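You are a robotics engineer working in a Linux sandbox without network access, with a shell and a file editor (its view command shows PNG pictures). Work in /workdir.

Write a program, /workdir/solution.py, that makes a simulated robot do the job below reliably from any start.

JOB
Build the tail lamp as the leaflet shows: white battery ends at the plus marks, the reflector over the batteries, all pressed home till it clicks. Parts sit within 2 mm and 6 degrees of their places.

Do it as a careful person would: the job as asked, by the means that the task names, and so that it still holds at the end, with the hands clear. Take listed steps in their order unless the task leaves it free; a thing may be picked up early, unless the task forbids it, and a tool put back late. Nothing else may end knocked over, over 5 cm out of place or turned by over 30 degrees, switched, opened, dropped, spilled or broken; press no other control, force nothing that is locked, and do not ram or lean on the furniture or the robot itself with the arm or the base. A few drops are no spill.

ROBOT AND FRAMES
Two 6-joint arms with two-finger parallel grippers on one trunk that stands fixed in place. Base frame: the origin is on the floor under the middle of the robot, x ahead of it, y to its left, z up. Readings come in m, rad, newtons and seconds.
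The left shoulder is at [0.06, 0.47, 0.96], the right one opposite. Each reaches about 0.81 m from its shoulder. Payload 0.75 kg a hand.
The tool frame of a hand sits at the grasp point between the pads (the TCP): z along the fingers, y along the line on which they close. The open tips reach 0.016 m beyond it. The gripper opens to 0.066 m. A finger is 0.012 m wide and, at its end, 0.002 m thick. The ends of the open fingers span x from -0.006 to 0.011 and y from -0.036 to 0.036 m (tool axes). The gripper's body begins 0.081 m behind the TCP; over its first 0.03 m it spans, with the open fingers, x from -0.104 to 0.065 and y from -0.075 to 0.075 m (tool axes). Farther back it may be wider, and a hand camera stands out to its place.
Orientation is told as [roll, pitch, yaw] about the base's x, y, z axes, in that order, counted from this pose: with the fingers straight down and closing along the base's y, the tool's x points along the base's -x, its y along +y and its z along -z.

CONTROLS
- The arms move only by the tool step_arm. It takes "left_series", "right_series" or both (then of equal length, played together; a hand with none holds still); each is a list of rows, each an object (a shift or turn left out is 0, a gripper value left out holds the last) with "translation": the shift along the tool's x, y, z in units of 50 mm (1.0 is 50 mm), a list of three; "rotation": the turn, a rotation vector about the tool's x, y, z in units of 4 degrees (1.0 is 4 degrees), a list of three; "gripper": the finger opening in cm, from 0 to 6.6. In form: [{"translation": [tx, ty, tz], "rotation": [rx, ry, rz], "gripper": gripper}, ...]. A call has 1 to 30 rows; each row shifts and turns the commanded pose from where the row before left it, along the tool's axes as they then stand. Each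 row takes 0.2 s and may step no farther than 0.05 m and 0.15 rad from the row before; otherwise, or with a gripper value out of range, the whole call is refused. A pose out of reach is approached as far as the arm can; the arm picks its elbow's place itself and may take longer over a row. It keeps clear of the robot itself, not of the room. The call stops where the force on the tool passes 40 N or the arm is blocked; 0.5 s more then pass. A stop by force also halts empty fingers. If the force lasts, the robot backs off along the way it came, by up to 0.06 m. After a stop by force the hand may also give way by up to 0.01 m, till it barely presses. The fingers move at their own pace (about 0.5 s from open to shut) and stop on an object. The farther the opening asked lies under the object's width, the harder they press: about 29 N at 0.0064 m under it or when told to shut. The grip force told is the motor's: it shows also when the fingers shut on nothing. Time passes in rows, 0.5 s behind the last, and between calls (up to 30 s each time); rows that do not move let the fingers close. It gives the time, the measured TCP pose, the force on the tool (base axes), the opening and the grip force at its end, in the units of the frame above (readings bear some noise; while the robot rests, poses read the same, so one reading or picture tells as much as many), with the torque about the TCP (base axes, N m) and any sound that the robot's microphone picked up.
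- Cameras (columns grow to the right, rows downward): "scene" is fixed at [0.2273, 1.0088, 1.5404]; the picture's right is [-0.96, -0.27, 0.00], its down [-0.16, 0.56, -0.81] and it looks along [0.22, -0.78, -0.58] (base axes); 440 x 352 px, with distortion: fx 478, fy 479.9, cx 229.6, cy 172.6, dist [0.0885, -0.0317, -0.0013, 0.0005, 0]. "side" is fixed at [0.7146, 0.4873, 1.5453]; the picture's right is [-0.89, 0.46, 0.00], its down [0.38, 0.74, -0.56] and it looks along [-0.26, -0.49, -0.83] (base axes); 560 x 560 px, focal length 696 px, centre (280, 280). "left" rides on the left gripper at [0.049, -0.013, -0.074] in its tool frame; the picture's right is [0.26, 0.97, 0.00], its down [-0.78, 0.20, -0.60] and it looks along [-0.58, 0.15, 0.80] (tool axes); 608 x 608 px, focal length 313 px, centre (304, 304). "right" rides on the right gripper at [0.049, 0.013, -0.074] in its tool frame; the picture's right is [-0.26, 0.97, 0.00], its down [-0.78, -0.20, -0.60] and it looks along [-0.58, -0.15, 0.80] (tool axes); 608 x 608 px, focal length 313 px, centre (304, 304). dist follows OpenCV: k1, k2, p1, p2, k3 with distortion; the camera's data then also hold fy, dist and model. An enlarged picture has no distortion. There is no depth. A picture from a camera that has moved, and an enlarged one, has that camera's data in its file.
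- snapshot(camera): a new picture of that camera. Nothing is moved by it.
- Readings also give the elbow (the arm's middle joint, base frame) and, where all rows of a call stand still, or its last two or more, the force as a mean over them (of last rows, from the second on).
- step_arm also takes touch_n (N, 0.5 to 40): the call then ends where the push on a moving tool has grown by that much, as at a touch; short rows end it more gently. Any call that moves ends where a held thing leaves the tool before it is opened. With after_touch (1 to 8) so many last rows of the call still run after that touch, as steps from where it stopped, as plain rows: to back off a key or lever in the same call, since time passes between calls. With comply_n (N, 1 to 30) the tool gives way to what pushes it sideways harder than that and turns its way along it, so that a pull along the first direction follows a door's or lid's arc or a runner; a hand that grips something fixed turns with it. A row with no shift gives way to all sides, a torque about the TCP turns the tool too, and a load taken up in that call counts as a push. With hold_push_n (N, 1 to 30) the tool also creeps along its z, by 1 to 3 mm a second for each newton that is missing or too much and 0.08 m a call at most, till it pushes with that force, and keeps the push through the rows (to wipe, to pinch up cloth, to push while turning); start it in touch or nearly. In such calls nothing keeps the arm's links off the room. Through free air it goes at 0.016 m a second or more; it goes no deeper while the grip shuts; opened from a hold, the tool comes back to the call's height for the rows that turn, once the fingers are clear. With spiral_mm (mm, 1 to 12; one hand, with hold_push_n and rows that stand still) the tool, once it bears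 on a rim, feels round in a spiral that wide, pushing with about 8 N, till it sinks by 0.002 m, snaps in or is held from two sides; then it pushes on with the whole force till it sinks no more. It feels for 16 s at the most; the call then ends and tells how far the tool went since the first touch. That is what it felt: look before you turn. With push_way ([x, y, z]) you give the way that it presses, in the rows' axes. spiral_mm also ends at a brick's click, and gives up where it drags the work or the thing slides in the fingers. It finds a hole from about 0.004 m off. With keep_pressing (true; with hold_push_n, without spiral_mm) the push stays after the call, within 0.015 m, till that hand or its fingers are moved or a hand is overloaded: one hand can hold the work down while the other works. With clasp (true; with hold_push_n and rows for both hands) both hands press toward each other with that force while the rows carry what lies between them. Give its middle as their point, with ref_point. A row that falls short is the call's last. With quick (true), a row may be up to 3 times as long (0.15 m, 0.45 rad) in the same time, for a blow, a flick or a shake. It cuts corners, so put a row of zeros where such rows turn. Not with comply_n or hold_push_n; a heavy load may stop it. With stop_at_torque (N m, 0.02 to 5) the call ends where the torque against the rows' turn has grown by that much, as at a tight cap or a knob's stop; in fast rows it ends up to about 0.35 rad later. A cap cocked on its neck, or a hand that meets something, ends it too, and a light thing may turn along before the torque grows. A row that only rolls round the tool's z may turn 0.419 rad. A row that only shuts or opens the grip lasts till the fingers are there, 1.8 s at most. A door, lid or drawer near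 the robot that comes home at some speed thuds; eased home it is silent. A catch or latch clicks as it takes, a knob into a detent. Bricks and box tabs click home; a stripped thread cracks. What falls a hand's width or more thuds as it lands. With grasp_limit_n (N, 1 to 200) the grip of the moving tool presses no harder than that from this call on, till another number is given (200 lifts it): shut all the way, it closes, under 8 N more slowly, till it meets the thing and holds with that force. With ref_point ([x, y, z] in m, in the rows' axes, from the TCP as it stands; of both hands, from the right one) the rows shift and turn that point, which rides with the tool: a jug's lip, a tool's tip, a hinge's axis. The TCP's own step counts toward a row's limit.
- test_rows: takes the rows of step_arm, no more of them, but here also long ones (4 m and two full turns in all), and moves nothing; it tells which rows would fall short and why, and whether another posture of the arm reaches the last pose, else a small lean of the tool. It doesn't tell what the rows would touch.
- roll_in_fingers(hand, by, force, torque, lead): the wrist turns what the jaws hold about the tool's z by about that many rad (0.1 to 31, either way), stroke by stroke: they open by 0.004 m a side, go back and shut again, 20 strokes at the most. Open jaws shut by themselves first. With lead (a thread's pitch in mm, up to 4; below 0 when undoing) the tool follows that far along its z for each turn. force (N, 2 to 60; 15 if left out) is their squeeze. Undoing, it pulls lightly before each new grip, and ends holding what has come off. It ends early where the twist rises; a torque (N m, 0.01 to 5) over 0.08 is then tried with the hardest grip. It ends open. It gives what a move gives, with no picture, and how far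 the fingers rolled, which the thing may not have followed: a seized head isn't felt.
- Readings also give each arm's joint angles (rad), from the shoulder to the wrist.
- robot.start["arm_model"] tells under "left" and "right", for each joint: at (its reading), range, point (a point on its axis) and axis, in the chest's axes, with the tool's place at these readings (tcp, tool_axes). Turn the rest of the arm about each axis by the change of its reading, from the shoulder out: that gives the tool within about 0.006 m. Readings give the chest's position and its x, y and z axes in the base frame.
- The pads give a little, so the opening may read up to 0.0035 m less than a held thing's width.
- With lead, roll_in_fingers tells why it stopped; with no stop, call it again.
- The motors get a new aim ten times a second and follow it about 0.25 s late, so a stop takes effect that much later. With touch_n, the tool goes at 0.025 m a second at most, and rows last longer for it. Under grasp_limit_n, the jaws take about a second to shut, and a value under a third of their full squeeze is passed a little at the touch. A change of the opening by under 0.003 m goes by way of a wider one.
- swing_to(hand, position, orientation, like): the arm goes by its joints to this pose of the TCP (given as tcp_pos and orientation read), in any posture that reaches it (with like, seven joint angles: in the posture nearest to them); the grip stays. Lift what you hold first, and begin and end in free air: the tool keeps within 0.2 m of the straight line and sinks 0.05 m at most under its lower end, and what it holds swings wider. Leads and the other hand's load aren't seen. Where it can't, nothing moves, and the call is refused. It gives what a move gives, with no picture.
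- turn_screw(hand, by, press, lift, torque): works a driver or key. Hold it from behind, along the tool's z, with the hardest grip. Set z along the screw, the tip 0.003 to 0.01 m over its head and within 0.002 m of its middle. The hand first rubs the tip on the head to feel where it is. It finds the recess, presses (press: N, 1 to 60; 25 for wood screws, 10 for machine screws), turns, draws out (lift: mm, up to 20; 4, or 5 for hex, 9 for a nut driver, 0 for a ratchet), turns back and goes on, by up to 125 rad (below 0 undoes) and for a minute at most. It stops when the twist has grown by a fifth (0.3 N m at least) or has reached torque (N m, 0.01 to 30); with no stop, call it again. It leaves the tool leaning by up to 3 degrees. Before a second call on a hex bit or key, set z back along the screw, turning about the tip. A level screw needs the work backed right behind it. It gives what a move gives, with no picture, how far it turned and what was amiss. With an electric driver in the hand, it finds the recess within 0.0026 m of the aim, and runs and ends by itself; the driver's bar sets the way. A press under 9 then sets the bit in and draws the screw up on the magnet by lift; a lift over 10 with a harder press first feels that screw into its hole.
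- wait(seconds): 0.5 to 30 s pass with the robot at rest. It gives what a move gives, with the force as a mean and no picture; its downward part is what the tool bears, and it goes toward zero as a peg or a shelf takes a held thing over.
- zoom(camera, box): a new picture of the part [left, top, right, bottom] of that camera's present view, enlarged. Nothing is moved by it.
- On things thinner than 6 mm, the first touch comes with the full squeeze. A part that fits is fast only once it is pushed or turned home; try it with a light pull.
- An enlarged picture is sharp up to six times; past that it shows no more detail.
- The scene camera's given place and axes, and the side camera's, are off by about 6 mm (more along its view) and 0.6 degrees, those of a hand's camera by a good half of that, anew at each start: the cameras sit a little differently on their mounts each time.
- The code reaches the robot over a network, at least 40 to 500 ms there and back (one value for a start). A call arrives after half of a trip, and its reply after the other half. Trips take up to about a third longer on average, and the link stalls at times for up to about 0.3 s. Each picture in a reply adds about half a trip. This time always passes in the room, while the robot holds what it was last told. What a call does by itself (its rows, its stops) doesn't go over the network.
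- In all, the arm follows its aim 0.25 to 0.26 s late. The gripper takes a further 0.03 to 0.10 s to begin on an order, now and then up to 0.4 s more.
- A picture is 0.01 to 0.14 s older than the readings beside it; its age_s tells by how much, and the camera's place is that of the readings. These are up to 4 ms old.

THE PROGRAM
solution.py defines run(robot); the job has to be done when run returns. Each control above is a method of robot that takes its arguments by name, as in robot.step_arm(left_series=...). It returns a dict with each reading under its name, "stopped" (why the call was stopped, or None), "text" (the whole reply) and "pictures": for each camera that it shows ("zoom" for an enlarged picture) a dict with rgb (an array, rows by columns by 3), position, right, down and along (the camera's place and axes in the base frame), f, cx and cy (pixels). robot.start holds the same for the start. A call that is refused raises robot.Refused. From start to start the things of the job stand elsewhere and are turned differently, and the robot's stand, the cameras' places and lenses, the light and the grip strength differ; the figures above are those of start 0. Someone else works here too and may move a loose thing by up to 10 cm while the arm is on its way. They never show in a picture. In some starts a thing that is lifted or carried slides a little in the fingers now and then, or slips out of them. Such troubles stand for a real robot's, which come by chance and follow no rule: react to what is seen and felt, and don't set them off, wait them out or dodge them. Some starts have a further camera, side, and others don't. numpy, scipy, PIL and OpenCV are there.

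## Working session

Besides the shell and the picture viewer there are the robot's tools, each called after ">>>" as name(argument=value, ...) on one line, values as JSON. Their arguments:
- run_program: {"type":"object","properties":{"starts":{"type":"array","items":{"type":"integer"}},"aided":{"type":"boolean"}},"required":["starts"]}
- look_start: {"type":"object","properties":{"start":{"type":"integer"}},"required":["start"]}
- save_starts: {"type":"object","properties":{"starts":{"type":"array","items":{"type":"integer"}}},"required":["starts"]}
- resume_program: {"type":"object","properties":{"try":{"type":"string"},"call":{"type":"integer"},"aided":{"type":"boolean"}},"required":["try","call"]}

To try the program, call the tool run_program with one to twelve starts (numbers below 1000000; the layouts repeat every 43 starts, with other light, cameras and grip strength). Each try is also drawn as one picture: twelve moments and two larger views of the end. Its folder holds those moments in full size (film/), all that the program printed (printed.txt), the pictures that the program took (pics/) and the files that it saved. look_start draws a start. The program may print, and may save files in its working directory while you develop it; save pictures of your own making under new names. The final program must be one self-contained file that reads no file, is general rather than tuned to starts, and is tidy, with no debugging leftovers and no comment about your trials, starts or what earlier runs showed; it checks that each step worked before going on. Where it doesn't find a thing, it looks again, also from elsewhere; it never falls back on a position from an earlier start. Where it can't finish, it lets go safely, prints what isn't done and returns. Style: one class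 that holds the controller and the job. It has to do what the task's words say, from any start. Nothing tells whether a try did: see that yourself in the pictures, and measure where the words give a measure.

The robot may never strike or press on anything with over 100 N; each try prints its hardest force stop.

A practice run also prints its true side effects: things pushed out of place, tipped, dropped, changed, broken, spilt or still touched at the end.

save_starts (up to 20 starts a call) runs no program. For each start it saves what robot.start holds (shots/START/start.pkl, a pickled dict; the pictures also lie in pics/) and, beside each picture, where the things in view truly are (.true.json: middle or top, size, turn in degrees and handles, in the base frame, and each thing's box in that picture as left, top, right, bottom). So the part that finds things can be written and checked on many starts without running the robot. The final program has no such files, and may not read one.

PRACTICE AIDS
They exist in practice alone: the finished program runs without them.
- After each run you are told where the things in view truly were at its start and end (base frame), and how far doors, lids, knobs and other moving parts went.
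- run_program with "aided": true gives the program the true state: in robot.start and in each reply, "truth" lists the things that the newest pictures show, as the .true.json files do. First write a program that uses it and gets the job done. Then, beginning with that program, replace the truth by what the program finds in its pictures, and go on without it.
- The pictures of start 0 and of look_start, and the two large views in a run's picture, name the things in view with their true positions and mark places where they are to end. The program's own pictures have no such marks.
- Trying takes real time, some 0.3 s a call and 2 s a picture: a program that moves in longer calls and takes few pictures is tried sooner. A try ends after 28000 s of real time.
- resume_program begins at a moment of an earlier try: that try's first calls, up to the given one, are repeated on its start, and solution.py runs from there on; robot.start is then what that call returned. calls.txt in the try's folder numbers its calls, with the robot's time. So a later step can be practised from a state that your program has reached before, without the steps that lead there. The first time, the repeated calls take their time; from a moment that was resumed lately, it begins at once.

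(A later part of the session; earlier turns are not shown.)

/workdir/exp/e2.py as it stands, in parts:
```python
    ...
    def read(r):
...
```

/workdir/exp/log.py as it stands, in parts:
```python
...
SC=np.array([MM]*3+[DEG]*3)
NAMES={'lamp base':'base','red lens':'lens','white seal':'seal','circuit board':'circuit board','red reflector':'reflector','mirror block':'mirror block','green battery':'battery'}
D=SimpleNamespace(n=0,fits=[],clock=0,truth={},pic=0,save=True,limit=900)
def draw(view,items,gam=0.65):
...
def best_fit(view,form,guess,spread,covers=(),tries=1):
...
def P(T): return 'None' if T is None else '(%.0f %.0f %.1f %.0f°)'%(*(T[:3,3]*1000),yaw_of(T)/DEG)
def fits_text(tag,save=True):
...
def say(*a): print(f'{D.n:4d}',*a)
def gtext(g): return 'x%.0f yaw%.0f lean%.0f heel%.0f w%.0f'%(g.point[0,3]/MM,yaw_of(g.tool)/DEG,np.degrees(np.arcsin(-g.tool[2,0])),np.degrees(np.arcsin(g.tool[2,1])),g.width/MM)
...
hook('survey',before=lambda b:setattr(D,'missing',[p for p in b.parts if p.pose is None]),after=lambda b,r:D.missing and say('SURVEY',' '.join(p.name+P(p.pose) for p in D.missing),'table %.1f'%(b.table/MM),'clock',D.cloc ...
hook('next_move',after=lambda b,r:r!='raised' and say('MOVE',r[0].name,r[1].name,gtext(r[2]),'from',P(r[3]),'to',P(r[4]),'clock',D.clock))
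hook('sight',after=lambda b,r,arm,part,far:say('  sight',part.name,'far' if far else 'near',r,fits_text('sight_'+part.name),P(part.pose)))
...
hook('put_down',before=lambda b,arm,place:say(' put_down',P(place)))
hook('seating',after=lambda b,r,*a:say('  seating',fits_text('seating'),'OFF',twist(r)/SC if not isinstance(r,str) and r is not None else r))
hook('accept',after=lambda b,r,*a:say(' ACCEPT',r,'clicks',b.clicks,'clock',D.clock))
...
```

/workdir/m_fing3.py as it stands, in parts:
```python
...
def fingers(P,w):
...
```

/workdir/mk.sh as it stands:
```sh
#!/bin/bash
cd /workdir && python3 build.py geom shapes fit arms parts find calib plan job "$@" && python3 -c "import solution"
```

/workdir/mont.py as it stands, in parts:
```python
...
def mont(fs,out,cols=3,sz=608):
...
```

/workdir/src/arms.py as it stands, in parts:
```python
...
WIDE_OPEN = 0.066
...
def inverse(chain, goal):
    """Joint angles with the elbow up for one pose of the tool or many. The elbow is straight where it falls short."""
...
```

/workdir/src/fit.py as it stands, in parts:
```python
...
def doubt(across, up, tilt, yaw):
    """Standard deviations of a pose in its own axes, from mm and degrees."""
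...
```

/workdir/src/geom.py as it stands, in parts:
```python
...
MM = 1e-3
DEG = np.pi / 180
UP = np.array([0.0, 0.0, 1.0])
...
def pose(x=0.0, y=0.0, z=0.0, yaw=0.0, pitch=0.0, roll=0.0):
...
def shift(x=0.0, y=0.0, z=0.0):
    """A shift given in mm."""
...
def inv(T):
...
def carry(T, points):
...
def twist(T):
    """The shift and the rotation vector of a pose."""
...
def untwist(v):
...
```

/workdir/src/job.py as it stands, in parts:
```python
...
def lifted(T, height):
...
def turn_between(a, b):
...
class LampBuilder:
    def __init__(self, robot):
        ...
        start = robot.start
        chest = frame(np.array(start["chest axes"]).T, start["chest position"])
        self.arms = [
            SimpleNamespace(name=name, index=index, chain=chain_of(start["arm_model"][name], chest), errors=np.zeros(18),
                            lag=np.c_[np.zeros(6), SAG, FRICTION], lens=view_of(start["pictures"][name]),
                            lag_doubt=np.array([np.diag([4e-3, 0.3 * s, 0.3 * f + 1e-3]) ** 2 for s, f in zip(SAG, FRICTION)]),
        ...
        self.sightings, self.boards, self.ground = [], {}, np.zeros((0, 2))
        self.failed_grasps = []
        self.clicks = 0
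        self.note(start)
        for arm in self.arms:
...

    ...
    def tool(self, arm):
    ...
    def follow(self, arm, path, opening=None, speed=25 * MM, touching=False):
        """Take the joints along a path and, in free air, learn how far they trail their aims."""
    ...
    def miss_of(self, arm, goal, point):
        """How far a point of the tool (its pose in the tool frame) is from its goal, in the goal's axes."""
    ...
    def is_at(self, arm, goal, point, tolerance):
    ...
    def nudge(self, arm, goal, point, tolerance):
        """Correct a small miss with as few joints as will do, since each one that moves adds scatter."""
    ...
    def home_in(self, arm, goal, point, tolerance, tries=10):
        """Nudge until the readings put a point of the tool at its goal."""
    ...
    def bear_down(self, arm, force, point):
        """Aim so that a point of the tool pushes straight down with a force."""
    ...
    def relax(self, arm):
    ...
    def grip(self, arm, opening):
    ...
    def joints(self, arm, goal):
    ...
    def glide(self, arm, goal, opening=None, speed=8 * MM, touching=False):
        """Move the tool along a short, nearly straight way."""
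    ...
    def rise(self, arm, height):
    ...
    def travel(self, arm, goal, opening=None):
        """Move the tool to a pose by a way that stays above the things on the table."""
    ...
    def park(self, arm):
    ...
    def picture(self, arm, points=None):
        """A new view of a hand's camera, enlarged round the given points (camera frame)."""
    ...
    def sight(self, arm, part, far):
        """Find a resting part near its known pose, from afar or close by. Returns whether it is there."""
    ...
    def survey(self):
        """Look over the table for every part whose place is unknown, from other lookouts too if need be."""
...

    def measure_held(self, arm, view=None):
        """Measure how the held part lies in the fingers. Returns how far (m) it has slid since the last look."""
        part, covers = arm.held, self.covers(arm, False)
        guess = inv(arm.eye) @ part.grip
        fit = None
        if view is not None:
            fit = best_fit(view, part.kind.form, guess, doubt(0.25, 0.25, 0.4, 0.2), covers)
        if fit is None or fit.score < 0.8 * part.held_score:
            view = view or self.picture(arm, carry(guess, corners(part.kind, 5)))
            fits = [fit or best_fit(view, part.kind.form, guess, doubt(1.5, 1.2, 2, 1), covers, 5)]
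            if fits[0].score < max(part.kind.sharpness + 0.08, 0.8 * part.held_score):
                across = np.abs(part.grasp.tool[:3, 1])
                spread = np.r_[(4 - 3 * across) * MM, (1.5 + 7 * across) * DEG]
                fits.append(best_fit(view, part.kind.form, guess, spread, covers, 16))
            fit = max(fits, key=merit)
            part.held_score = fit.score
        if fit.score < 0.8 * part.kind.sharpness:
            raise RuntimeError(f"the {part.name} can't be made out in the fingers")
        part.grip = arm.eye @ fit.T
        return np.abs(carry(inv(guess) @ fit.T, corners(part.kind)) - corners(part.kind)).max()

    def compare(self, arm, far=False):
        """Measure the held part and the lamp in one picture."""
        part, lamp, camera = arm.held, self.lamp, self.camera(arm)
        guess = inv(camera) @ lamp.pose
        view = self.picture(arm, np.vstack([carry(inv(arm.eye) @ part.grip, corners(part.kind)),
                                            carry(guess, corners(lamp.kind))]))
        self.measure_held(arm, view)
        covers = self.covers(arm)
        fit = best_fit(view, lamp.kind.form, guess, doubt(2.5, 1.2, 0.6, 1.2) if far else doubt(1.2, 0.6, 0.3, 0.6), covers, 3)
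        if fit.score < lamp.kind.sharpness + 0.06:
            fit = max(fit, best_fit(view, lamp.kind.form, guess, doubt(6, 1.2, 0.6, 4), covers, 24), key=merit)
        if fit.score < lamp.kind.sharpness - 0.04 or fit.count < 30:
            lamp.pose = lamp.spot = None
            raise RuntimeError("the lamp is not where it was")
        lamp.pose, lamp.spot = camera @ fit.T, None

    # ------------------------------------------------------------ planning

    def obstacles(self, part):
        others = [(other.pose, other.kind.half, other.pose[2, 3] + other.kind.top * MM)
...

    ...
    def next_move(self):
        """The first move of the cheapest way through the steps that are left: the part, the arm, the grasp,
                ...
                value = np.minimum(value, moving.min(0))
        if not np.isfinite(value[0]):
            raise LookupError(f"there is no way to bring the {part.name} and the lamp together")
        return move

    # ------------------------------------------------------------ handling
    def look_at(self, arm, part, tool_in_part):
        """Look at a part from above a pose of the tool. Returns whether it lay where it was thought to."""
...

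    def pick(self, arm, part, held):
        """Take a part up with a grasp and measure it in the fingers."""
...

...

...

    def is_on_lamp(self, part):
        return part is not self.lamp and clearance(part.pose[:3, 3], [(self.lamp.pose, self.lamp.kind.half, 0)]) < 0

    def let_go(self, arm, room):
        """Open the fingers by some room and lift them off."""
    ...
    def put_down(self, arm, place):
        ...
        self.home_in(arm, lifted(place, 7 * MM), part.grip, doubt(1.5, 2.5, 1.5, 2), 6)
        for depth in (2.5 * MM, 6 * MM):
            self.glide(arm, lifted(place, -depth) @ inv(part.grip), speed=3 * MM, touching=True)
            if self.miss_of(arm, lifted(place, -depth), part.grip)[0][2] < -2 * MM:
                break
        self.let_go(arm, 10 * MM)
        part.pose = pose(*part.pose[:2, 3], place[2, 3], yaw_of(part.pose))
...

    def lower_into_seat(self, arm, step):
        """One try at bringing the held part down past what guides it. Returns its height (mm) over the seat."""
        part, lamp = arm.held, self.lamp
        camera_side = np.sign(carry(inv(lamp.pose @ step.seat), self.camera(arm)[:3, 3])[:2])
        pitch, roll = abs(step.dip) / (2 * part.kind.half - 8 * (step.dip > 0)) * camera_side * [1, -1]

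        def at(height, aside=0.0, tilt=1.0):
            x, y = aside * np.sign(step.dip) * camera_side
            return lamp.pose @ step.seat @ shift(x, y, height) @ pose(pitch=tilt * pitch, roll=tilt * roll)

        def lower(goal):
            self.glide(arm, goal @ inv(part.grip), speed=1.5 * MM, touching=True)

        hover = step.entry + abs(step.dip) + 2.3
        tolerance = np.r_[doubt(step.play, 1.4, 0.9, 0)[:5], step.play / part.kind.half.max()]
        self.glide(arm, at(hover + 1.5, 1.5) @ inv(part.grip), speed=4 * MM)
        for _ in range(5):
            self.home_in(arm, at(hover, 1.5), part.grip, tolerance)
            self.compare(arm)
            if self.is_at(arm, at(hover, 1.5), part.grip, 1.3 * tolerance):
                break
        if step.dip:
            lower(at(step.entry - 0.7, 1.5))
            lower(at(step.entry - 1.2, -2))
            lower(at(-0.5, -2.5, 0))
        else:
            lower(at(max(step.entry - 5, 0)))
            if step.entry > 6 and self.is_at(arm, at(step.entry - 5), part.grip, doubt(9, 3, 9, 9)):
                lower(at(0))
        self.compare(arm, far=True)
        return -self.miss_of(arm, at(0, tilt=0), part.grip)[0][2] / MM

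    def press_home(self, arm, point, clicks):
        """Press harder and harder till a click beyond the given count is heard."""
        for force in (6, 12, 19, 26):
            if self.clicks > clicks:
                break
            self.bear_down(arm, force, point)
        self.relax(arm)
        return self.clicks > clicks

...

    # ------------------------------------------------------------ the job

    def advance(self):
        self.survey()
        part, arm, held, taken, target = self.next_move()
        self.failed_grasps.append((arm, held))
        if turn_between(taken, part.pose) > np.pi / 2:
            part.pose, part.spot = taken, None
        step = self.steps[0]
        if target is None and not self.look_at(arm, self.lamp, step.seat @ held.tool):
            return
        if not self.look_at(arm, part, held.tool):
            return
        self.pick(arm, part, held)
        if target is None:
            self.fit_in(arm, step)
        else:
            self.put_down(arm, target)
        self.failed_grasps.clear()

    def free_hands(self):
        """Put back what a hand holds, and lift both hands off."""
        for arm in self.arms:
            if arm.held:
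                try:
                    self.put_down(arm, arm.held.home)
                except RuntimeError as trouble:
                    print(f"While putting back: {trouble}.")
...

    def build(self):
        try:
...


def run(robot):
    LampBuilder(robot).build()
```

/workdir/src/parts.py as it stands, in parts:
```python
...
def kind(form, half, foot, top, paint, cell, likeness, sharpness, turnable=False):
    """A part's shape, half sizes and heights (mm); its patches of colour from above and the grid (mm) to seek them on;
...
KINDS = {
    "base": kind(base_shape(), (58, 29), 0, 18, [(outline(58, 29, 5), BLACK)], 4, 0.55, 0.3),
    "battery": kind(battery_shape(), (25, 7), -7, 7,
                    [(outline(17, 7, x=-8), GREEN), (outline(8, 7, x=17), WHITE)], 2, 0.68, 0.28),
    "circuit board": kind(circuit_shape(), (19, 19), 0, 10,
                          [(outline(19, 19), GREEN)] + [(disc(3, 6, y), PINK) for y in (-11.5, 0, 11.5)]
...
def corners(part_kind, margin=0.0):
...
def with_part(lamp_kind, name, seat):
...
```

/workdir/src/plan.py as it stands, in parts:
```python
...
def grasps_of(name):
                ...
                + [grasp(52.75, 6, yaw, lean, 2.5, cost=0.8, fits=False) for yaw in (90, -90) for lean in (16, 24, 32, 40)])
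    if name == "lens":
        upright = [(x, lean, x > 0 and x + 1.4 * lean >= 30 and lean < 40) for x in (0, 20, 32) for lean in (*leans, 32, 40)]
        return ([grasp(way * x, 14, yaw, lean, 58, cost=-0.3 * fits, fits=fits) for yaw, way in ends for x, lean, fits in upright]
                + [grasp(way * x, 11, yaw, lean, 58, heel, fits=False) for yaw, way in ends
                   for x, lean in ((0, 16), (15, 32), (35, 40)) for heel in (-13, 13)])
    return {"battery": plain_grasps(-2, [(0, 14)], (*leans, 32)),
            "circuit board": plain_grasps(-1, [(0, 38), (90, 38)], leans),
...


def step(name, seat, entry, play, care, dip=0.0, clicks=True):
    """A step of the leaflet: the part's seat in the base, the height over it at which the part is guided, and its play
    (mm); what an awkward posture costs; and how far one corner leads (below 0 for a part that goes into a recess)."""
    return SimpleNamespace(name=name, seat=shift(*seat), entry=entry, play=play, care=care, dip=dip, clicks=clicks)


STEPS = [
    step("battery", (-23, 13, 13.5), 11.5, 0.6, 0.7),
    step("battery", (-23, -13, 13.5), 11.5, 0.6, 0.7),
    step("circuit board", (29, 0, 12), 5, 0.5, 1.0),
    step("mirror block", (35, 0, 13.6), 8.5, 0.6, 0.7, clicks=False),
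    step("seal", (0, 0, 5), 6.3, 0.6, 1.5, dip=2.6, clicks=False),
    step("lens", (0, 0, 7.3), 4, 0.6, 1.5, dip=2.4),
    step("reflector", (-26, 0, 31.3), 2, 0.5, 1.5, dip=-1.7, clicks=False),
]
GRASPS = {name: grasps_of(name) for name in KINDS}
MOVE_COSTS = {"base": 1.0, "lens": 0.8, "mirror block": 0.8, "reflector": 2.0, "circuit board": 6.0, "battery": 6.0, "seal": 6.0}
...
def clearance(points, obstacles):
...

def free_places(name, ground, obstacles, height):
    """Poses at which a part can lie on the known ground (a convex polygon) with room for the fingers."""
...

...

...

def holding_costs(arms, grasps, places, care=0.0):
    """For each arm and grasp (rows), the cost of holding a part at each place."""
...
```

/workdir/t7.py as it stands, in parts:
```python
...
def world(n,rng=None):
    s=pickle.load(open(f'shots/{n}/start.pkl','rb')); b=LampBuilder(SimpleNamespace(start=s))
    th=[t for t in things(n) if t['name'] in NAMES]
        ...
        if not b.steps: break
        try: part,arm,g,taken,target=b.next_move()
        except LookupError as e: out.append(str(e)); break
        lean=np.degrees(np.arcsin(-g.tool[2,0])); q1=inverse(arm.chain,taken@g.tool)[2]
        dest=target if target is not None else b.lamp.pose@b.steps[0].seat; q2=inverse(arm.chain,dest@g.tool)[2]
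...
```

View /workdir/v/a.png

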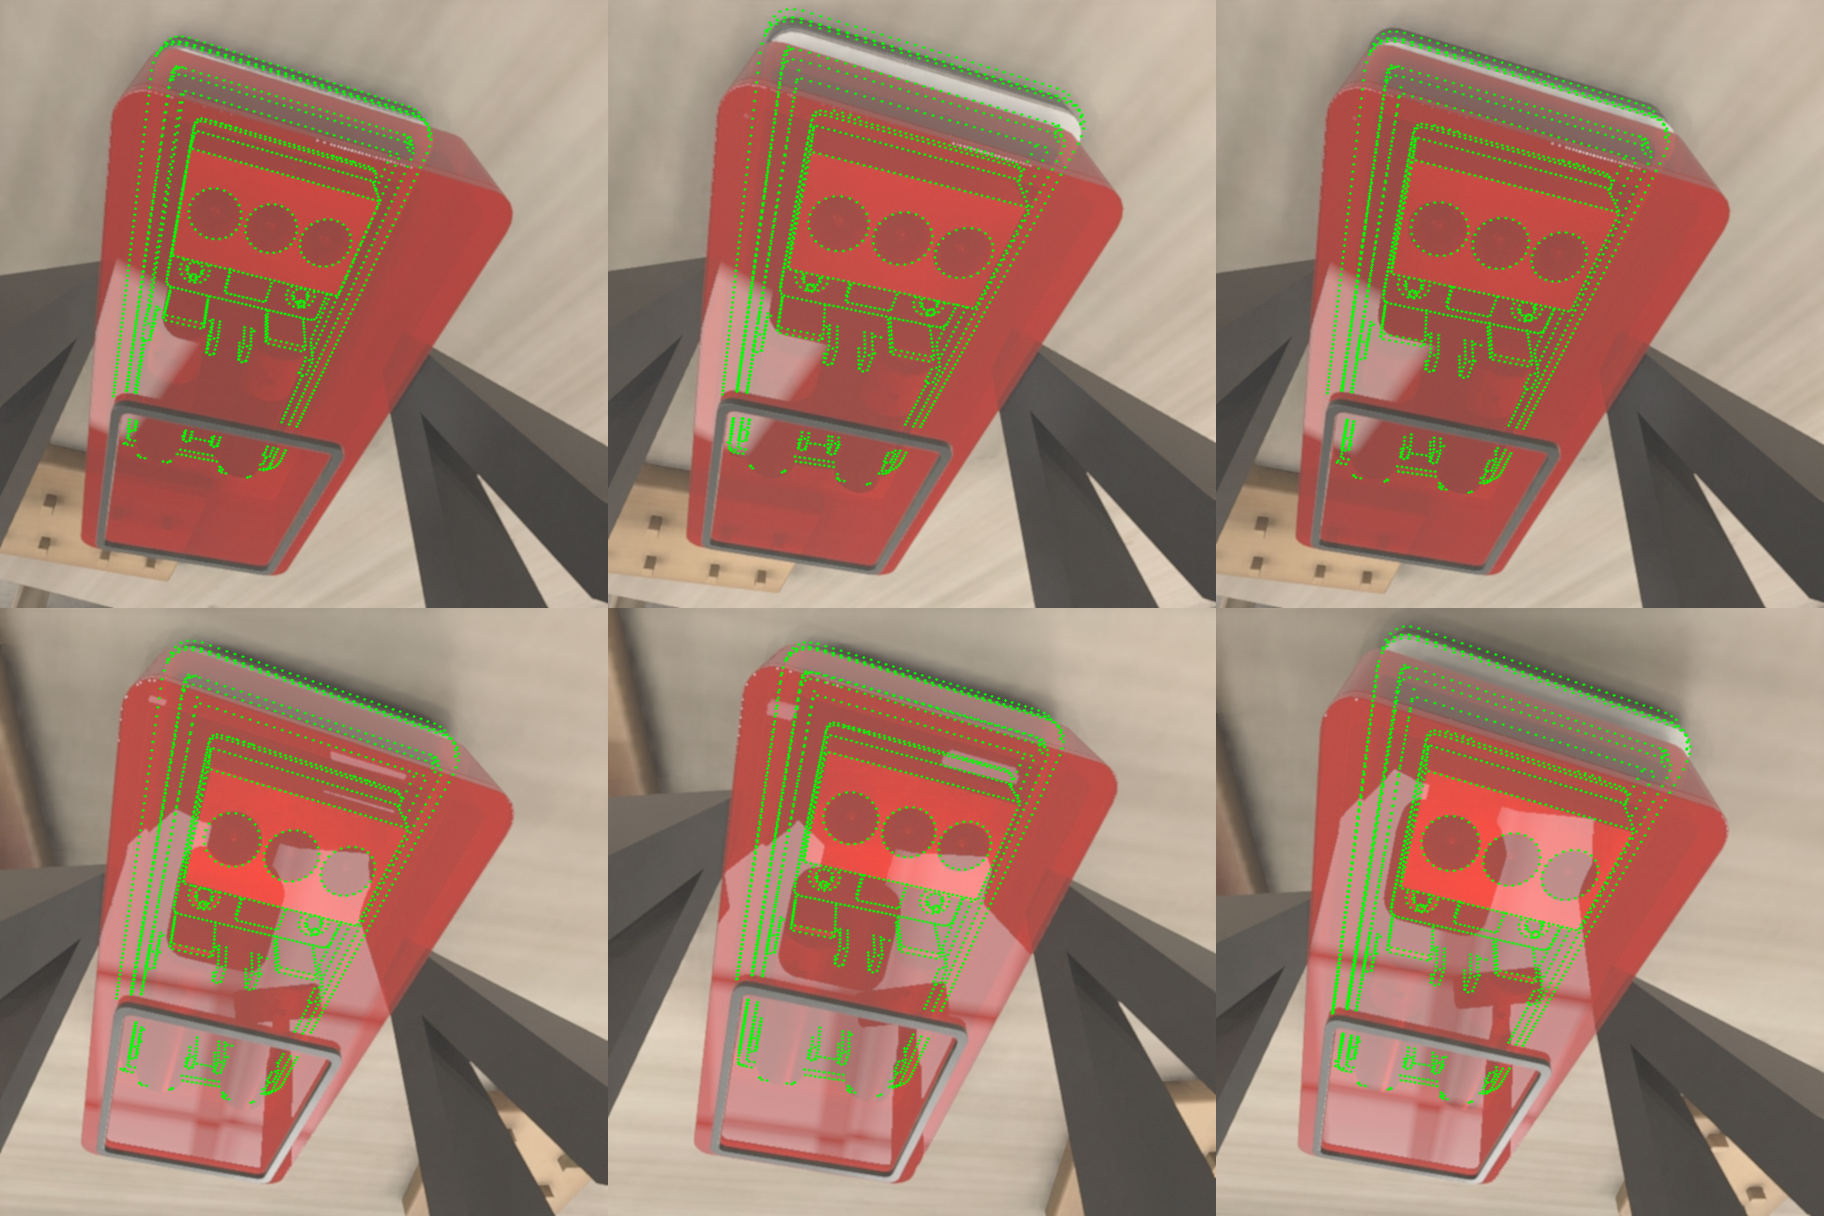

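```bash
cd /workdir && cp -r src src_v1 && python3 - <<'EOF'
import re
def sub(s,a,b,new):
    i=s.index(a); j=s.index(b,i); return s[:i]+new+s[j:]
def rep(s,a,b):
    assert s.count(a)==1,(a,s.count(a)); return s.replace(a,b)
# ---------------- plan
s=open('src/plan.py').read()
s=sub(s,'    if name == "lens":','    return {"battery"','''    if name == "lens":
        return ([grasp(way * x, 14, yaw, lean, 58, fits=x < 30 and lean < 40)
                 for yaw, way in ends for x in (0, 18, 32) for lean in (*leans, 32, 40)])
''')
s=sub(s,'def step(','GRASPS =','''def step(name, seat, entry, play, care, dip=0.0, clicks=True):
    """A step of the leaflet: the part's seat in the base, the height over it at which the part is guided, and its play
    (mm); what an awkward posture costs; and how far one corner leads (mm) where the part goes round the wall."""
    return SimpleNamespace(name=name, seat=shift(*seat), entry=entry, play=play, care=care, dip=dip, clicks=clicks)


STEPS = [
    step("battery", (-23, 13, 13.5), 11.5, 0.6, 0.7),
    step("battery", (-23, -13, 13.5), 11.5, 0.6, 0.7),
    step("circuit board", (29, 0, 12), 5, 0.5, 1.0),
    step("mirror block", (35, 0, 13.6), 8.5, 0.6, 0.7, clicks=False),
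    step("seal", (0, 0, 5), 6.3, 0.9, 1.5, dip=5, clicks=False),
    step("lens", (0, 0, 7.3), 3.9, 0.9, 1.5, dip=2.8),
    step("reflector", (-26, 0, 31.3), 2.5, 0.35, 1.5),
]
''')
s=sub(s,'def free_places','def holding_costs','''def has_room(name, places, ground, obstacles, margin):
    """At which poses a part lies on the known ground (points) and, with a margin (mm), clear of the obstacles."""
    half, bounds = KINDS[name].half, ConvexHull(ground).equations

    def spread(points):
        return (places[:, None, :3, :3] @ points[..., None])[..., 0] + places[:, None, :3, 3]

    feet = spread(np.c_[outline(*half * 0.7), np.zeros(4)] * MM)
    rim = spread(np.vstack([loop(outline(*half + margin, min(margin)), 0, 15)[:, :3], np.zeros(3)]))
    return (feet[..., :2] @ bounds[:, :2].T + bounds[:, 2] < 0).all((1, 2)) & (clearance(rim, obstacles).min(1) > 3 * MM)


def free_places(name, ground, obstacles, height):
    """Poses at which a part can lie on the table with room for the fingers."""
    long = KINDS[name].half.max() > 30
    xs, ys = (np.arange(a, b, 15 * MM) for a, b in zip(ground.min(0), ground.max(0)))
    x, y, yaw = (a.ravel() for a in np.meshgrid(xs, ys, np.arange(0, 360, 20 if long else 45) * DEG))
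    places = np.tile(pose(z=height - KINDS[name].foot * MM), (len(x), 1, 1))
    places[:, :3, :3] = Rotation.from_rotvec(np.outer(yaw, UP)).as_matrix()
    places[:, 0, 3], places[:, 1, 3] = x, y
    return places[has_room(name, places, ground, obstacles, (8 if long else 15, 15))]


''')
open('src/plan.py','w').write(s)
# ---------------- job
s=open('src/job.py').read()
s=rep(s,"        self.failed_grasps = []\n","        self.failed_grasps = []\n        self.landmark = None\n")
s=sub(s,'    def measure_held','    # ------------------------------------------------------------ planning','''    def measure_held(self, arm, view=None):
        """Measure how the held part lies in the fingers. A slide counts only if the part is as plain as at first."""
        part, covers = arm.held, self.covers(arm, False)
        guess = inv(arm.eye) @ part.grip
        view = view or self.picture(arm, carry(guess, corners(part.kind, 5)))
        first = part.plainness is None
        plain = part.kind.sharpness + 0.08 if first else 0.85 * part.plainness
        fit = best_fit(view, part.kind.form, guess, doubt(1.5, 1.2, 2, 1) if first else doubt(0.25, 0.25, 0.4, 0.2), covers, 1 + 4 * first)
        if fit.score < plain:
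            across = np.abs(part.grasp.tool[:3, 1])
            slid = best_fit(view, part.kind.form, guess, np.r_[(4 - 3 * across) * MM, (1.5 + 7 * across) * DEG], covers, 16)
            if slid.score > (fit.score if first else max(plain, 1.25 * fit.score)):
                fit = slid
        if fit.score < 0.75 * part.kind.sharpness:
            raise RuntimeError(f"the {part.name} can't be made out in the fingers")
        if first:
            part.plainness = fit.score
        if first or fit.score > plain:
            part.grip = arm.eye @ fit.T

    def compare(self, arm, far=False):
        """Measure the held part and the lamp in one picture. Through the lens, the mirror block marks the lamp."""
        part, lamp, camera = arm.held, self.lamp, self.camera(arm)
        guess = inv(camera) @ lamp.pose
        view = self.picture(arm, np.vstack([carry(inv(arm.eye) @ part.grip, corners(part.kind)),
                                            carry(guess, corners(lamp.kind))]))
        self.measure_held(arm, view)
        form, covers, good = lamp.kind.form, self.covers(arm), 0.33
        if part.name == "lens":
            form, good = self.landmark, 0.28
            covers = self.covers(arm, False) + moved(part.kind.form, inv(arm.eye) @ part.grip).solids[1:]
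        fit = best_fit(view, form, guess, doubt(2.5, 1.2, 0.6, 1.2) if far else doubt(1.2, 0.6, 0.3, 0.6), covers, 3)
        if fit.score < good:
            fit = max(fit, best_fit(view, form, guess, doubt(6, 1.2, 0.6, 4), covers, 24), key=merit)
        if fit.score < 0.75 * good or fit.count < 30:
            lamp.pose = lamp.spot = None
            raise RuntimeError("the lamp is not where it was")
        lamp.pose, lamp.spot = camera @ fit.T, None

''')
s=rep(s,'''        if not np.isfinite(value[0]):
            raise LookupError(f"there is no way to bring the {part.name} and the lamp together")
        return move
''','''        return move if np.isfinite(value[0]) else None

    def remoteness(self, part):
        return holding_costs(self.arms, GRASPS[part.name], part.pose[None]).min()

    def best_pull(self, part):
        """The arm, the closed fingers' pose on a part and the place to slide it to, where a grasp reaches it better."""
        obstacles = self.obstacles(part)
        pulls = [grasp(0, part.kind.top, yaw, lean, 0) for yaw in range(0, 360, 30) for lean in (0, 16, 28, 38, 46)]
        ways = np.array([(r * np.cos(a), r * np.sin(a), 0) for r in (30, 45, 60, 80, 100) for a in np.arange(24) * 15 * DEG]) * MM
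        ends, halfway = (np.array([pose(*share * way) @ part.pose for way in ways]) for share in (1, 0.5))
        free = has_room(part.name, ends, self.ground, obstacles, (6, 12)) & has_room(part.name, halfway, self.ground, obstacles, (2, 2))
        costs = holding_costs(self.arms, pulls, np.concatenate([[part.pose], ends]))
        costs = (costs[:, :1] + costs[:, 1:] + np.tile([crowding(g, part.pose, obstacles) for g in pulls], 2)[:, None]
                 + 3 * holding_costs(self.arms, GRASPS[part.name], ends).min(0) + 10 * np.linalg.norm(ways, axis=1))
        costs[:, ~free] = np.inf
        row, column = np.unravel_index(costs.argmin(), costs.shape)
        if not np.isfinite(costs[row, column]):
            return None
        return self.arms[row // len(pulls)], pulls[row % len(pulls)], ends[column]
''')
s=sub(s,'    def pick(self','    def is_on_lamp','''    def touch_down(self, arm, goal, point, depth):
        """Lower a point of the tool past a goal, by some depth at most, till something bears it."""
        for below in np.arange(2.5 * MM, depth, 3 * MM):
            self.glide(arm, lifted(goal, -below) @ inv(point), speed=3 * MM, touching=True)
            if (self.tool(arm) @ point)[2, 3] > goal[2, 3] - below + 2 * MM:
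                return

    def pick(self, arm, part, held):
        """Take a part up with a grasp and measure it in the fingers."""
        point = inv(held.tool) @ held.point
        hover = part.kind.top * MM - held.point[2, 3] + 7 * MM

        def above(height):
            return lifted(part.pose @ held.point, height)

        self.glide(arm, above(hover) @ inv(point))
        self.home_in(arm, above(hover), point, doubt(2, 3, 1.5, 1.5))
        if not self.sight(arm, part, far=False):
            raise RuntimeError(f"the {part.name} can't be made out from close by")
        if held.width + 14 * MM < WIDE_OPEN:
            self.grip(arm, held.width + 14 * MM)
        self.home_in(arm, above(hover), point, doubt(1, 3, 1.2, 1))
        if held.point[2, 3] + part.spot.height < MM:
            self.touch_down(arm, above(-held.point[2, 3]), point, 7 * MM)
            self.relax(arm)
            down = self.is_at(arm, above(0), point, doubt(4, 4, 4, 4))
        else:
            self.glide(arm, above(0.5 * MM) @ inv(point), speed=4 * MM, touching=True)
            depth = 1.0 if part.name in ("circuit board", "seal", "reflector") else 1.5
            down = (self.is_at(arm, above(0), point, doubt(5, 4.5, 4, 4))
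                    and self.home_in(arm, above(0), point, doubt(2.8, depth, 2.5, 2.5), 8))
        if not down:
            raise RuntimeError(f"the fingers didn't get round the {part.name}")
        slid = twist(held.tool @ inv(self.tool(arm)) @ part.pose)
        across = np.abs(held.tool[:3, 1]) > 0.7
        part.grip = inv(held.tool) @ untwist(slid * np.r_[~across, across])
        self.grip(arm, 0)
        if abs(arm.width - held.width + MM) > 3 * MM or arm.width < 0.5 * MM:
            part.spot = None
            raise RuntimeError(f"the fingers didn't close on the {part.name}")
        if part.home is None or not self.is_on_lamp(part):
            part.home = part.pose
        arm.held, part.grasp, part.spot, part.plainness = part, held, None, None
        self.rise(arm, 25 * MM)
        self.measure_held(arm)

    def draw_nearer(self, arm, part, pull, end):
        """Slide a part over the table with the closed fingertips pressed on its top."""
        way, point = end[:3, 3] - part.pose[:3, 3], inv(pull.tool) @ pull.point
        start = part.pose @ pull.point
        self.glide(arm, lifted(start, 8 * MM) @ inv(point), 0)
        self.home_in(arm, lifted(start, 8 * MM), point, doubt(1.5, 3, 3, 3), 4)
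        self.touch_down(arm, start, point, 17 * MM)
        start = lifted(start, (self.tool(arm) @ point - start)[2, 3] - 4 * MM)
        path = [self.joints(arm, pose(*share * way) @ start @ inv(point)) for share in np.linspace(0, 1, 5)]
        self.follow(arm, path, speed=6 * MM, touching=True)
        part.pose, part.spot = pose(*way) @ part.pose, None
        self.relax(arm)
        self.rise(arm, 25 * MM)
        self.look_at(arm, part, pull.tool)

''')
s=rep(s,'''        for depth in (2.5 * MM, 6 * MM):
            self.glide(arm, lifted(place, -depth) @ inv(part.grip), speed=3 * MM, touching=True)
            if self.miss_of(arm, lifted(place, -depth), part.grip)[0][2] < -2 * MM:
                break
''','''        self.touch_down(arm, place, part.grip, 7 * MM)
''')
s=sub(s,'    def lower_into_seat','    # ------------------------------------------------------------ the job','''    def lower_into_seat(self, arm, step):
        """One try at bringing the held part down past what guides it. Returns its shift (mm) from the seat.

        A part that goes round the wall hooks it with one corner first and draws the lamp into line."""
        part, lamp = arm.held, self.lamp
        eye, shoulder = carry(inv(lamp.pose @ step.seat), [self.camera(arm)[:3, 3], arm.chain.shoulder])
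        lead = np.sign([-eye[0], shoulder[1]]) * (step.dip > 0)
        pitch, roll = step.dip / (2 * part.kind.half - 8) * lead * [1, -1]

        def at(height, aside=0.0, tilt=1.0):
            return lamp.pose @ step.seat @ shift(*aside * lead, height) @ pose(pitch=tilt * pitch, roll=tilt * roll)

        def lower(*goals):
            self.follow(arm, [self.joints(arm, goal @ inv(part.grip)) for goal in goals], speed=1.5 * MM, touching=True)

        hover = step.entry + step.dip + 2.3
        tolerance = np.r_[doubt(step.play, 1.4, 0.9, 0)[:5], 0.7 * step.play / part.kind.half.max()]
        self.glide(arm, at(hover + 1.5, 1.6) @ inv(part.grip), speed=4 * MM)
        for _ in range(5):
            self.home_in(arm, at(hover, 1.6), part.grip, tolerance)
            self.compare(arm)
            if self.is_at(arm, at(hover, 1.6), part.grip, 1.3 * tolerance):
                break
        if step.dip:
            hook, halfway = step.entry + 0.22 * step.dip, step.entry - 0.4 * step.dip
            lower(at(hook + 0.5, 1.6))
            self.home_in(arm, at(hook, 1.6), part.grip, doubt(1.1, 0.15 * step.dip + 0.2, 1.2, 0.9), 6)
            self.nudge(arm, at(hook, -1.5), part.grip, doubt(1, 0.4, 1.2, 0.5))
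            lower(at(halfway, -4.5, 0.5), at(halfway - 2.5, -5.5, 0))
        else:
            lower(at(max(step.entry - 5, 0)))
            if step.entry > 6 and self.is_at(arm, at(step.entry - 5), part.grip, doubt(9, 3, 9, 9)):
                lower(at(0))
        if step.dip:
            lamp.pose = lamp.pose @ shift(*-4.5 * lead)
        self.compare(arm, far=True)
        return -self.miss_of(arm, at(0, tilt=0), part.grip)[0][:3] / MM

    def press_home(self, arm, step, clicks):
        """Press harder and harder till a click beyond the given count is heard. Returns whether the part is home."""
        for force in (6, 12, 19) if step.clicks else (10,):
            if self.clicks == clicks:
                self.bear_down(arm, force, arm.held.grip)
        self.relax(arm)
        return self.clicks > clicks or not step.clicks

    def fit_in(self, arm, step):
        """Bring the held part to its seat and press it home."""
        part, lamp, clicks = arm.held, self.lamp, self.clicks

        def high():
            return lamp.pose @ step.seat @ shift(z=step.entry + step.dip + 14)

        self.travel(arm, high() @ inv(part.grip))
        for _ in range(7):
            self.compare(arm, far=True)
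            self.home_in(arm, high(), part.grip, doubt(2.5, 14, 2, 2), 4)
            x, y, height = self.lower_into_seat(arm, step)
            inside = height < max(step.entry - 1.8, 3) and max(abs(x), abs(y)) < 2
            if (inside or self.clicks > clicks) and self.press_home(arm, step, clicks):
                break
            self.rise(arm, (step.entry + step.dip + 6 - min(height, step.entry)) * MM)
        else:
            raise RuntimeError(f"the {part.name} didn't go home")
        self.let_go(arm, 1.5 * MM if part.name == "circuit board" else 6 * MM)
        seat = step.seat if step.clicks else self.seat_seen(arm, part, step)
        lamp.kind = with_part(lamp.kind, part.name, seat)
        if part.name == "mirror block":
            self.landmark = moved(part.kind.form, seat)
        del self.steps[0], self.parts[1]

    def seat_seen(self, arm, part, step):
        """Check by sight that a part which doesn't click is down in its place. Returns its pose in the lamp."""
        lamp, camera, covers, form = self.lamp, self.camera(arm), self.covers(arm), part.kind.form
        guess = inv(camera) @ lamp.pose
        view = self.picture(arm, carry(guess, corners(lamp.kind, 8)))
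        body = best_fit(view, lamp.kind.form, guess, doubt(3.5, 1.5, 0.8, 2), covers + moved(form, guess @ step.seat).solids, 8)
        covers, seat = covers + moved(lamp.kind.form, body.T).solids, body.T @ step.seat
        fit = max((best_fit(view, form, seat @ shift(z=height), doubt(1, 1.5, 1.5, 1), covers, 4) for height in (0, step.entry)), key=merit)
        lamp.pose, lamp.spot, part.pose = camera @ body.T, None, camera @ fit.T
        off = np.abs(carry(inv(seat) @ fit.T, corners(part.kind)) - corners(part.kind)).max(0)
        if np.any(off > np.array([2.5, 2.5, 3.5]) * MM) or fit.score < part.kind.sharpness or body.score < 0.28:
            raise RuntimeError(f"the {part.name} is not seen down in its place")
        return inv(body.T) @ best_fit(view, form, seat, doubt(0.7, 0.15, 0.2, 1.2), covers).T

''')
s=sub(s,'    def advance','    def free_hands','''    def advance(self):
        """Make one move: fit the next part, or bring it or the lamp to a better place first."""
        self.survey()
        move, step = self.next_move(), self.steps[0]
        far = self.parts[1] if move else max(self.parts[:2], key=self.remoteness)
        pull = self.best_pull(far) if not move or self.remoteness(far) > 2 else None
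        if pull:
            if self.look_at(pull[0], far, pull[1].tool):
                self.draw_nearer(pull[0], far, *pull[1:])
            return
        if not move:
            raise LookupError(f"there is no way to bring the {step.name} and the lamp together")
        part, arm, held, taken, target = move
        if turn_between(taken, part.pose) > np.pi / 2:
            part.pose, part.spot = taken, None
        self.failed_grasps.append((arm, held))
        if (target is not None or self.look_at(arm, self.lamp, step.seat @ held.tool)) and self.look_at(arm, part, held.tool):
            self.pick(arm, part, held)
            if target is None:
                self.fit_in(arm, step)
            else:
                self.put_down(arm, target)
        self.failed_grasps.pop()

''')
s=sub(s,'    def build(self','def run(robot)','''    def do_step(self):
        """Work on the next step till it is done."""
        step, troubles = self.steps[0], 0
        self.failed_grasps.clear()
        for _ in range(16):
            try:
                self.advance()
            except RuntimeError as trouble:
                print(f"Trouble: {trouble}.")
                troubles += 1
                self.free_hands()
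            if step is not next(iter(self.steps), None):
                return
            if troubles > 7:
                break
        raise LookupError(f"the {step.name} could not be fitted")

    def build(self):
        try:
            while self.steps:
                self.do_step()
        except LookupError as trouble:
            print(f"Giving up: {trouble}.")
        for arm in self.arms:
            self.park(arm)
        print(f"Not done: {', '.join(step.name for step in self.steps)}." if self.steps else "The lamp is built.")


''')
open('src/job.py','w').write(s)
s=open('exp/log.py').read()
s=sub(s,"hook('seating'","def run(","""hook('seat_seen',after=lambda b,r,arm,part,step:say('  seat_seen',fits_text('seating'),'OFF',r if isinstance(r,str) else twist(inv(step.seat)@r)/SC))
hook('fit_in',after=lambda b,r,*a:say(' FIT_IN',r,'clicks',b.clicks,'clock',D.clock))
hook('draw_nearer',before=lambda b,arm,part,pull,end:say('PULL',part.name,arm.name,gtext(pull),P(part.pose),P(end)))
def _rel(b,arm):
    return twist(inv(b.lamp.pose@b.steps[0].seat)@b.tool(arm)@arm.held.grip)/SC if arm.held and b.lamp.pose is not None and b.steps else None
def _fo(b,r,arm,path,opening=None,speed=25*MM,touching=False):
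    if arm.held and b.steps and b.steps[0].dip and speed<=5*MM and b.lamp.pose is not None and _rel(b,arm)[2]<12: say('      rel',_rel(b,arm),np.array(D.reply[arm.name+'_force']))
hook('follow',after=_fo)
""")
s=s.replace("r!='raised' and say('MOVE'","r!='raised' and r and say('MOVE'").replace("limit=900","limit=750")
open('exp/log.py','w').write(s)
s=open('t7.py').read()
s=rep(s,"""        try: part,arm,g,taken,target=b.next_move()
        except LookupError as e: out.append(str(e)); break
""","""        move=b.next_move(); far=b.parts[1] if move else max(b.parts[:2],key=b.remoteness)
        pull=b.best_pull(far) if not move or b.remoteness(far)>2 else None
        if pull:
            out.append(f"PULL {far.name[:4]}:{pull[0].name[0]}{np.degrees(np.arcsin(-pull[1].tool[2,0])):.0f}({inverse(pull[0].chain,far.pose@pull[1].tool)[2]:.2f}){(pull[2]-far.pose)[:2,3]*1000}"); far.pose=pull[2]; continue
        if not move: out.append('NO WAY'); break
        part,arm,g,taken,target=move
""")
open('t7.py','w').write(s)
EOF
./mk.sh exp/log.py; (python3 t7.py 1 5 12 0 6 > /tmp/a.txt &  python3 t7.py 3 7 8 9 16 2 > /tmp/b.txt; wait); cat /tmp/a.txt /tmp/b.txt
```

```text
1 10.1s base:l24(1.03,1.45)>[0.37,0.05,60] batt:l8(1.07,1.22) batt:r8(1.54,0.98) circ:l-0(1.53,1.36) NO WAY
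5 4.5s base:l24(1.06,1.56)>[0.42,0.04,60]! batt:r16(1.07,1.10) batt:r16(1.50,1.07) circ:l-0(1.94,1.02) mirr:l-0(0.97,1.01) seal:l8(1.60,1.00) PULL lens:r28(1.13)[-45.   0.] base:l8(1.00,1.05)>[0.42,0.07,-120] lens:r24(0.99,1.08) refl:l-0(1.74,1.13)
12 4.5s base:l24(1.01,1.51)>[0.36,-0.02,180]! batt:r-0(1.37,1.11) batt:r-0(1.20,0.99) circ:l8(1.80,1.12) mirr:r-0(1.57,1.25) seal:l16(1.57,1.04) PULL lens:r16(0.90)[-57.96  15.53] lens:r16(0.96,1.42)>[0.53,-0.16,60] lens:r-0(0.94,1.17) refl:r8(0.92,1.15)
0 4.9s base:l32(1.13,1.86)>[0.37,0.10,180] batt:l-0(1.04,1.32) batt:l24(1.01,1.73) circ:l-0(1.93,1.57) mirr:r24(1.34,0.96) seal:l-0(1.53,1.47) PULL lens:r28(1.00)[-51.96 -30.  ] PULL lens:r16(1.14)[-21.21 -21.21] PULL base:l-0(1.46)[28.98 -7.76] PULL base:l-0(1.31)[30.  0.] PULL lens:r-0(0.91)[-28.98  -7.76] PULL lens:r-0(1.13)[28.98  7.76] PULL lens:r-0(0.91)[-28.98  -7.76] PULL lens:r-0(1.13)[28.98  7.76] PULL lens:r-0(0.91)[-28.98  -7.76] PULL lens:r-0(1.13)[28.98  7.76] PULL lens:r-0(0.91)[-28.98  -7.76] PULL lens:r-0(1.13)[28.98  7.76] PULL lens:r-0(0.91)[-28.98  -7.76] PULL lens:r-0(1.13)[28.98  7.76]
6 5.6s base:l40(1.15,1.60)>[0.39,0.02,80] batt:r-0(1.41,0.97) batt:r8(1.47,1.03) circ:l-0(1.51,1.12) mirr:l-0(1.70,1.15) seal:l8(1.17,1.13) base:l-0(0.97,1.02)>[0.39,0.02,-100] lens:r16(0.97,1.12) refl:l-0(1.11,1.10)
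3 5.7s base:r24(1.13,1.50)>[0.30,-0.05,160] batt:r-0(1.97,1.51) batt:r-0(1.82,1.38) circ:l-0(1.71,1.03) mirr:r-0(2.15,1.47) seal:l8(1.33,1.04) lens:r-0(1.38,1.46) refl:r-0(0.92,1.43)
7 5.2s base:r40(1.15,1.20)>[0.33,-0.01,160] batt:r-0(1.71,1.24) batt:r-0(1.67,1.08) circ:l-0(1.73,1.21) mirr:r-0(1.16,1.20) seal:l-0(1.25,1.05) lens:r-0(1.03,1.19) refl:l8(1.70,1.04)
8 4.0s base:l24(1.25,1.02)>[0.49,0.04,20]! batt:l16(1.15,0.97) base:l24(1.02,1.56)>[0.50,0.12,100]! batt:l16(0.94,1.07) circ:l-0(1.74,1.10) mirr:r-0(1.79,1.23)>[0.29,-0.00,0] mirr:l-0(1.22,1.13) seal:l8(1.65,1.10) lens:r24(1.19,1.01)>[0.47,-0.02,100] lens:l24(1.05,1.44) refl:l16(1.70,1.12)
9 5.4s base:l24(1.03,1.52)>[0.37,0.07,60] batt:l-0(0.93,1.41) batt:r16(1.57,1.11) circ:l-0(1.59,1.45) mirr:l-0(1.79,1.43) seal:l-0(1.02,1.37) lens:r16(0.98,1.07) refl:l-0(1.41,1.29)
16 5.0s batt:r8(1.45,1.03) batt:l16(0.94,1.62) circ:l-0(2.27,1.63) mirr:l-0(1.47,1.63) seal:l-0(2.01,1.46) lens:l24(0.99,0.98)>[0.42,0.12,80] lens:l-0(1.40,1.45) refl:l-0(2.01,1.30)
2 3.9s batt:l-0(1.07,1.49) batt:l-0(0.92,1.43) circ:l-0(1.71,1.19) mirr:l16(1.07,1.38) seal:l-0(1.21,1.34) lens:l16(0.94,0.93) refl:l-0(1.51,1.45)
```

```bash
cd /workdir && cat > t10.py <<'EOF'
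from t7 import *
ims=[]
for n in range(20):
    s=pickle.load(open(f'shots/{n}/start.pkl','rb')); p=s['pictures'].get('side') or s['pictures']['scene']
    p=s['pictures']['scene'] if n%2 else p
    xs=np.linspace(.8,0,320); ys=np.linspace(.4,-.4,320); X,Y=np.meshgrid(xs,ys,indexing='ij'); Pn=np.stack([X,Y,X*0+.74],-1)-p['position']
    c=np.stack([Pn@p['right'],Pn@p['down'],Pn@p['along']],-1); uv=(p['f']*c[...,:2]/c[...,2:]+[p['cx'],p['cy']]).astype('f4')
    im=cv2.remap(p['rgb'][...,::-1].copy(),uv,None,cv2.INTER_LINEAR)
    Q=lambda q:(int((.4-q[1])*400),int((.8-q[0])*400))
    for x in(.1,.2,.3): cv2.line(im,Q((x,.4)),Q((x,-.4)),(255,0,0),1)
    for y in(-.2,-.3): cv2.line(im,Q((0,y)),Q((.8,y)),(255,0,0),1)
    b=world(n); h=b.ground[ConvexHull(b.ground).vertices]; cv2.polylines(im,[np.array([Q(q) for q in h])],True,(0,255,0),1)
    cv2.putText(im,str(n),(5,20),0,.7,(0,0,255),2); ims.append(im)
mont(ims,'v/a.png',5,320)
EOF
python3 t10.py
```

```text
(no output)
```

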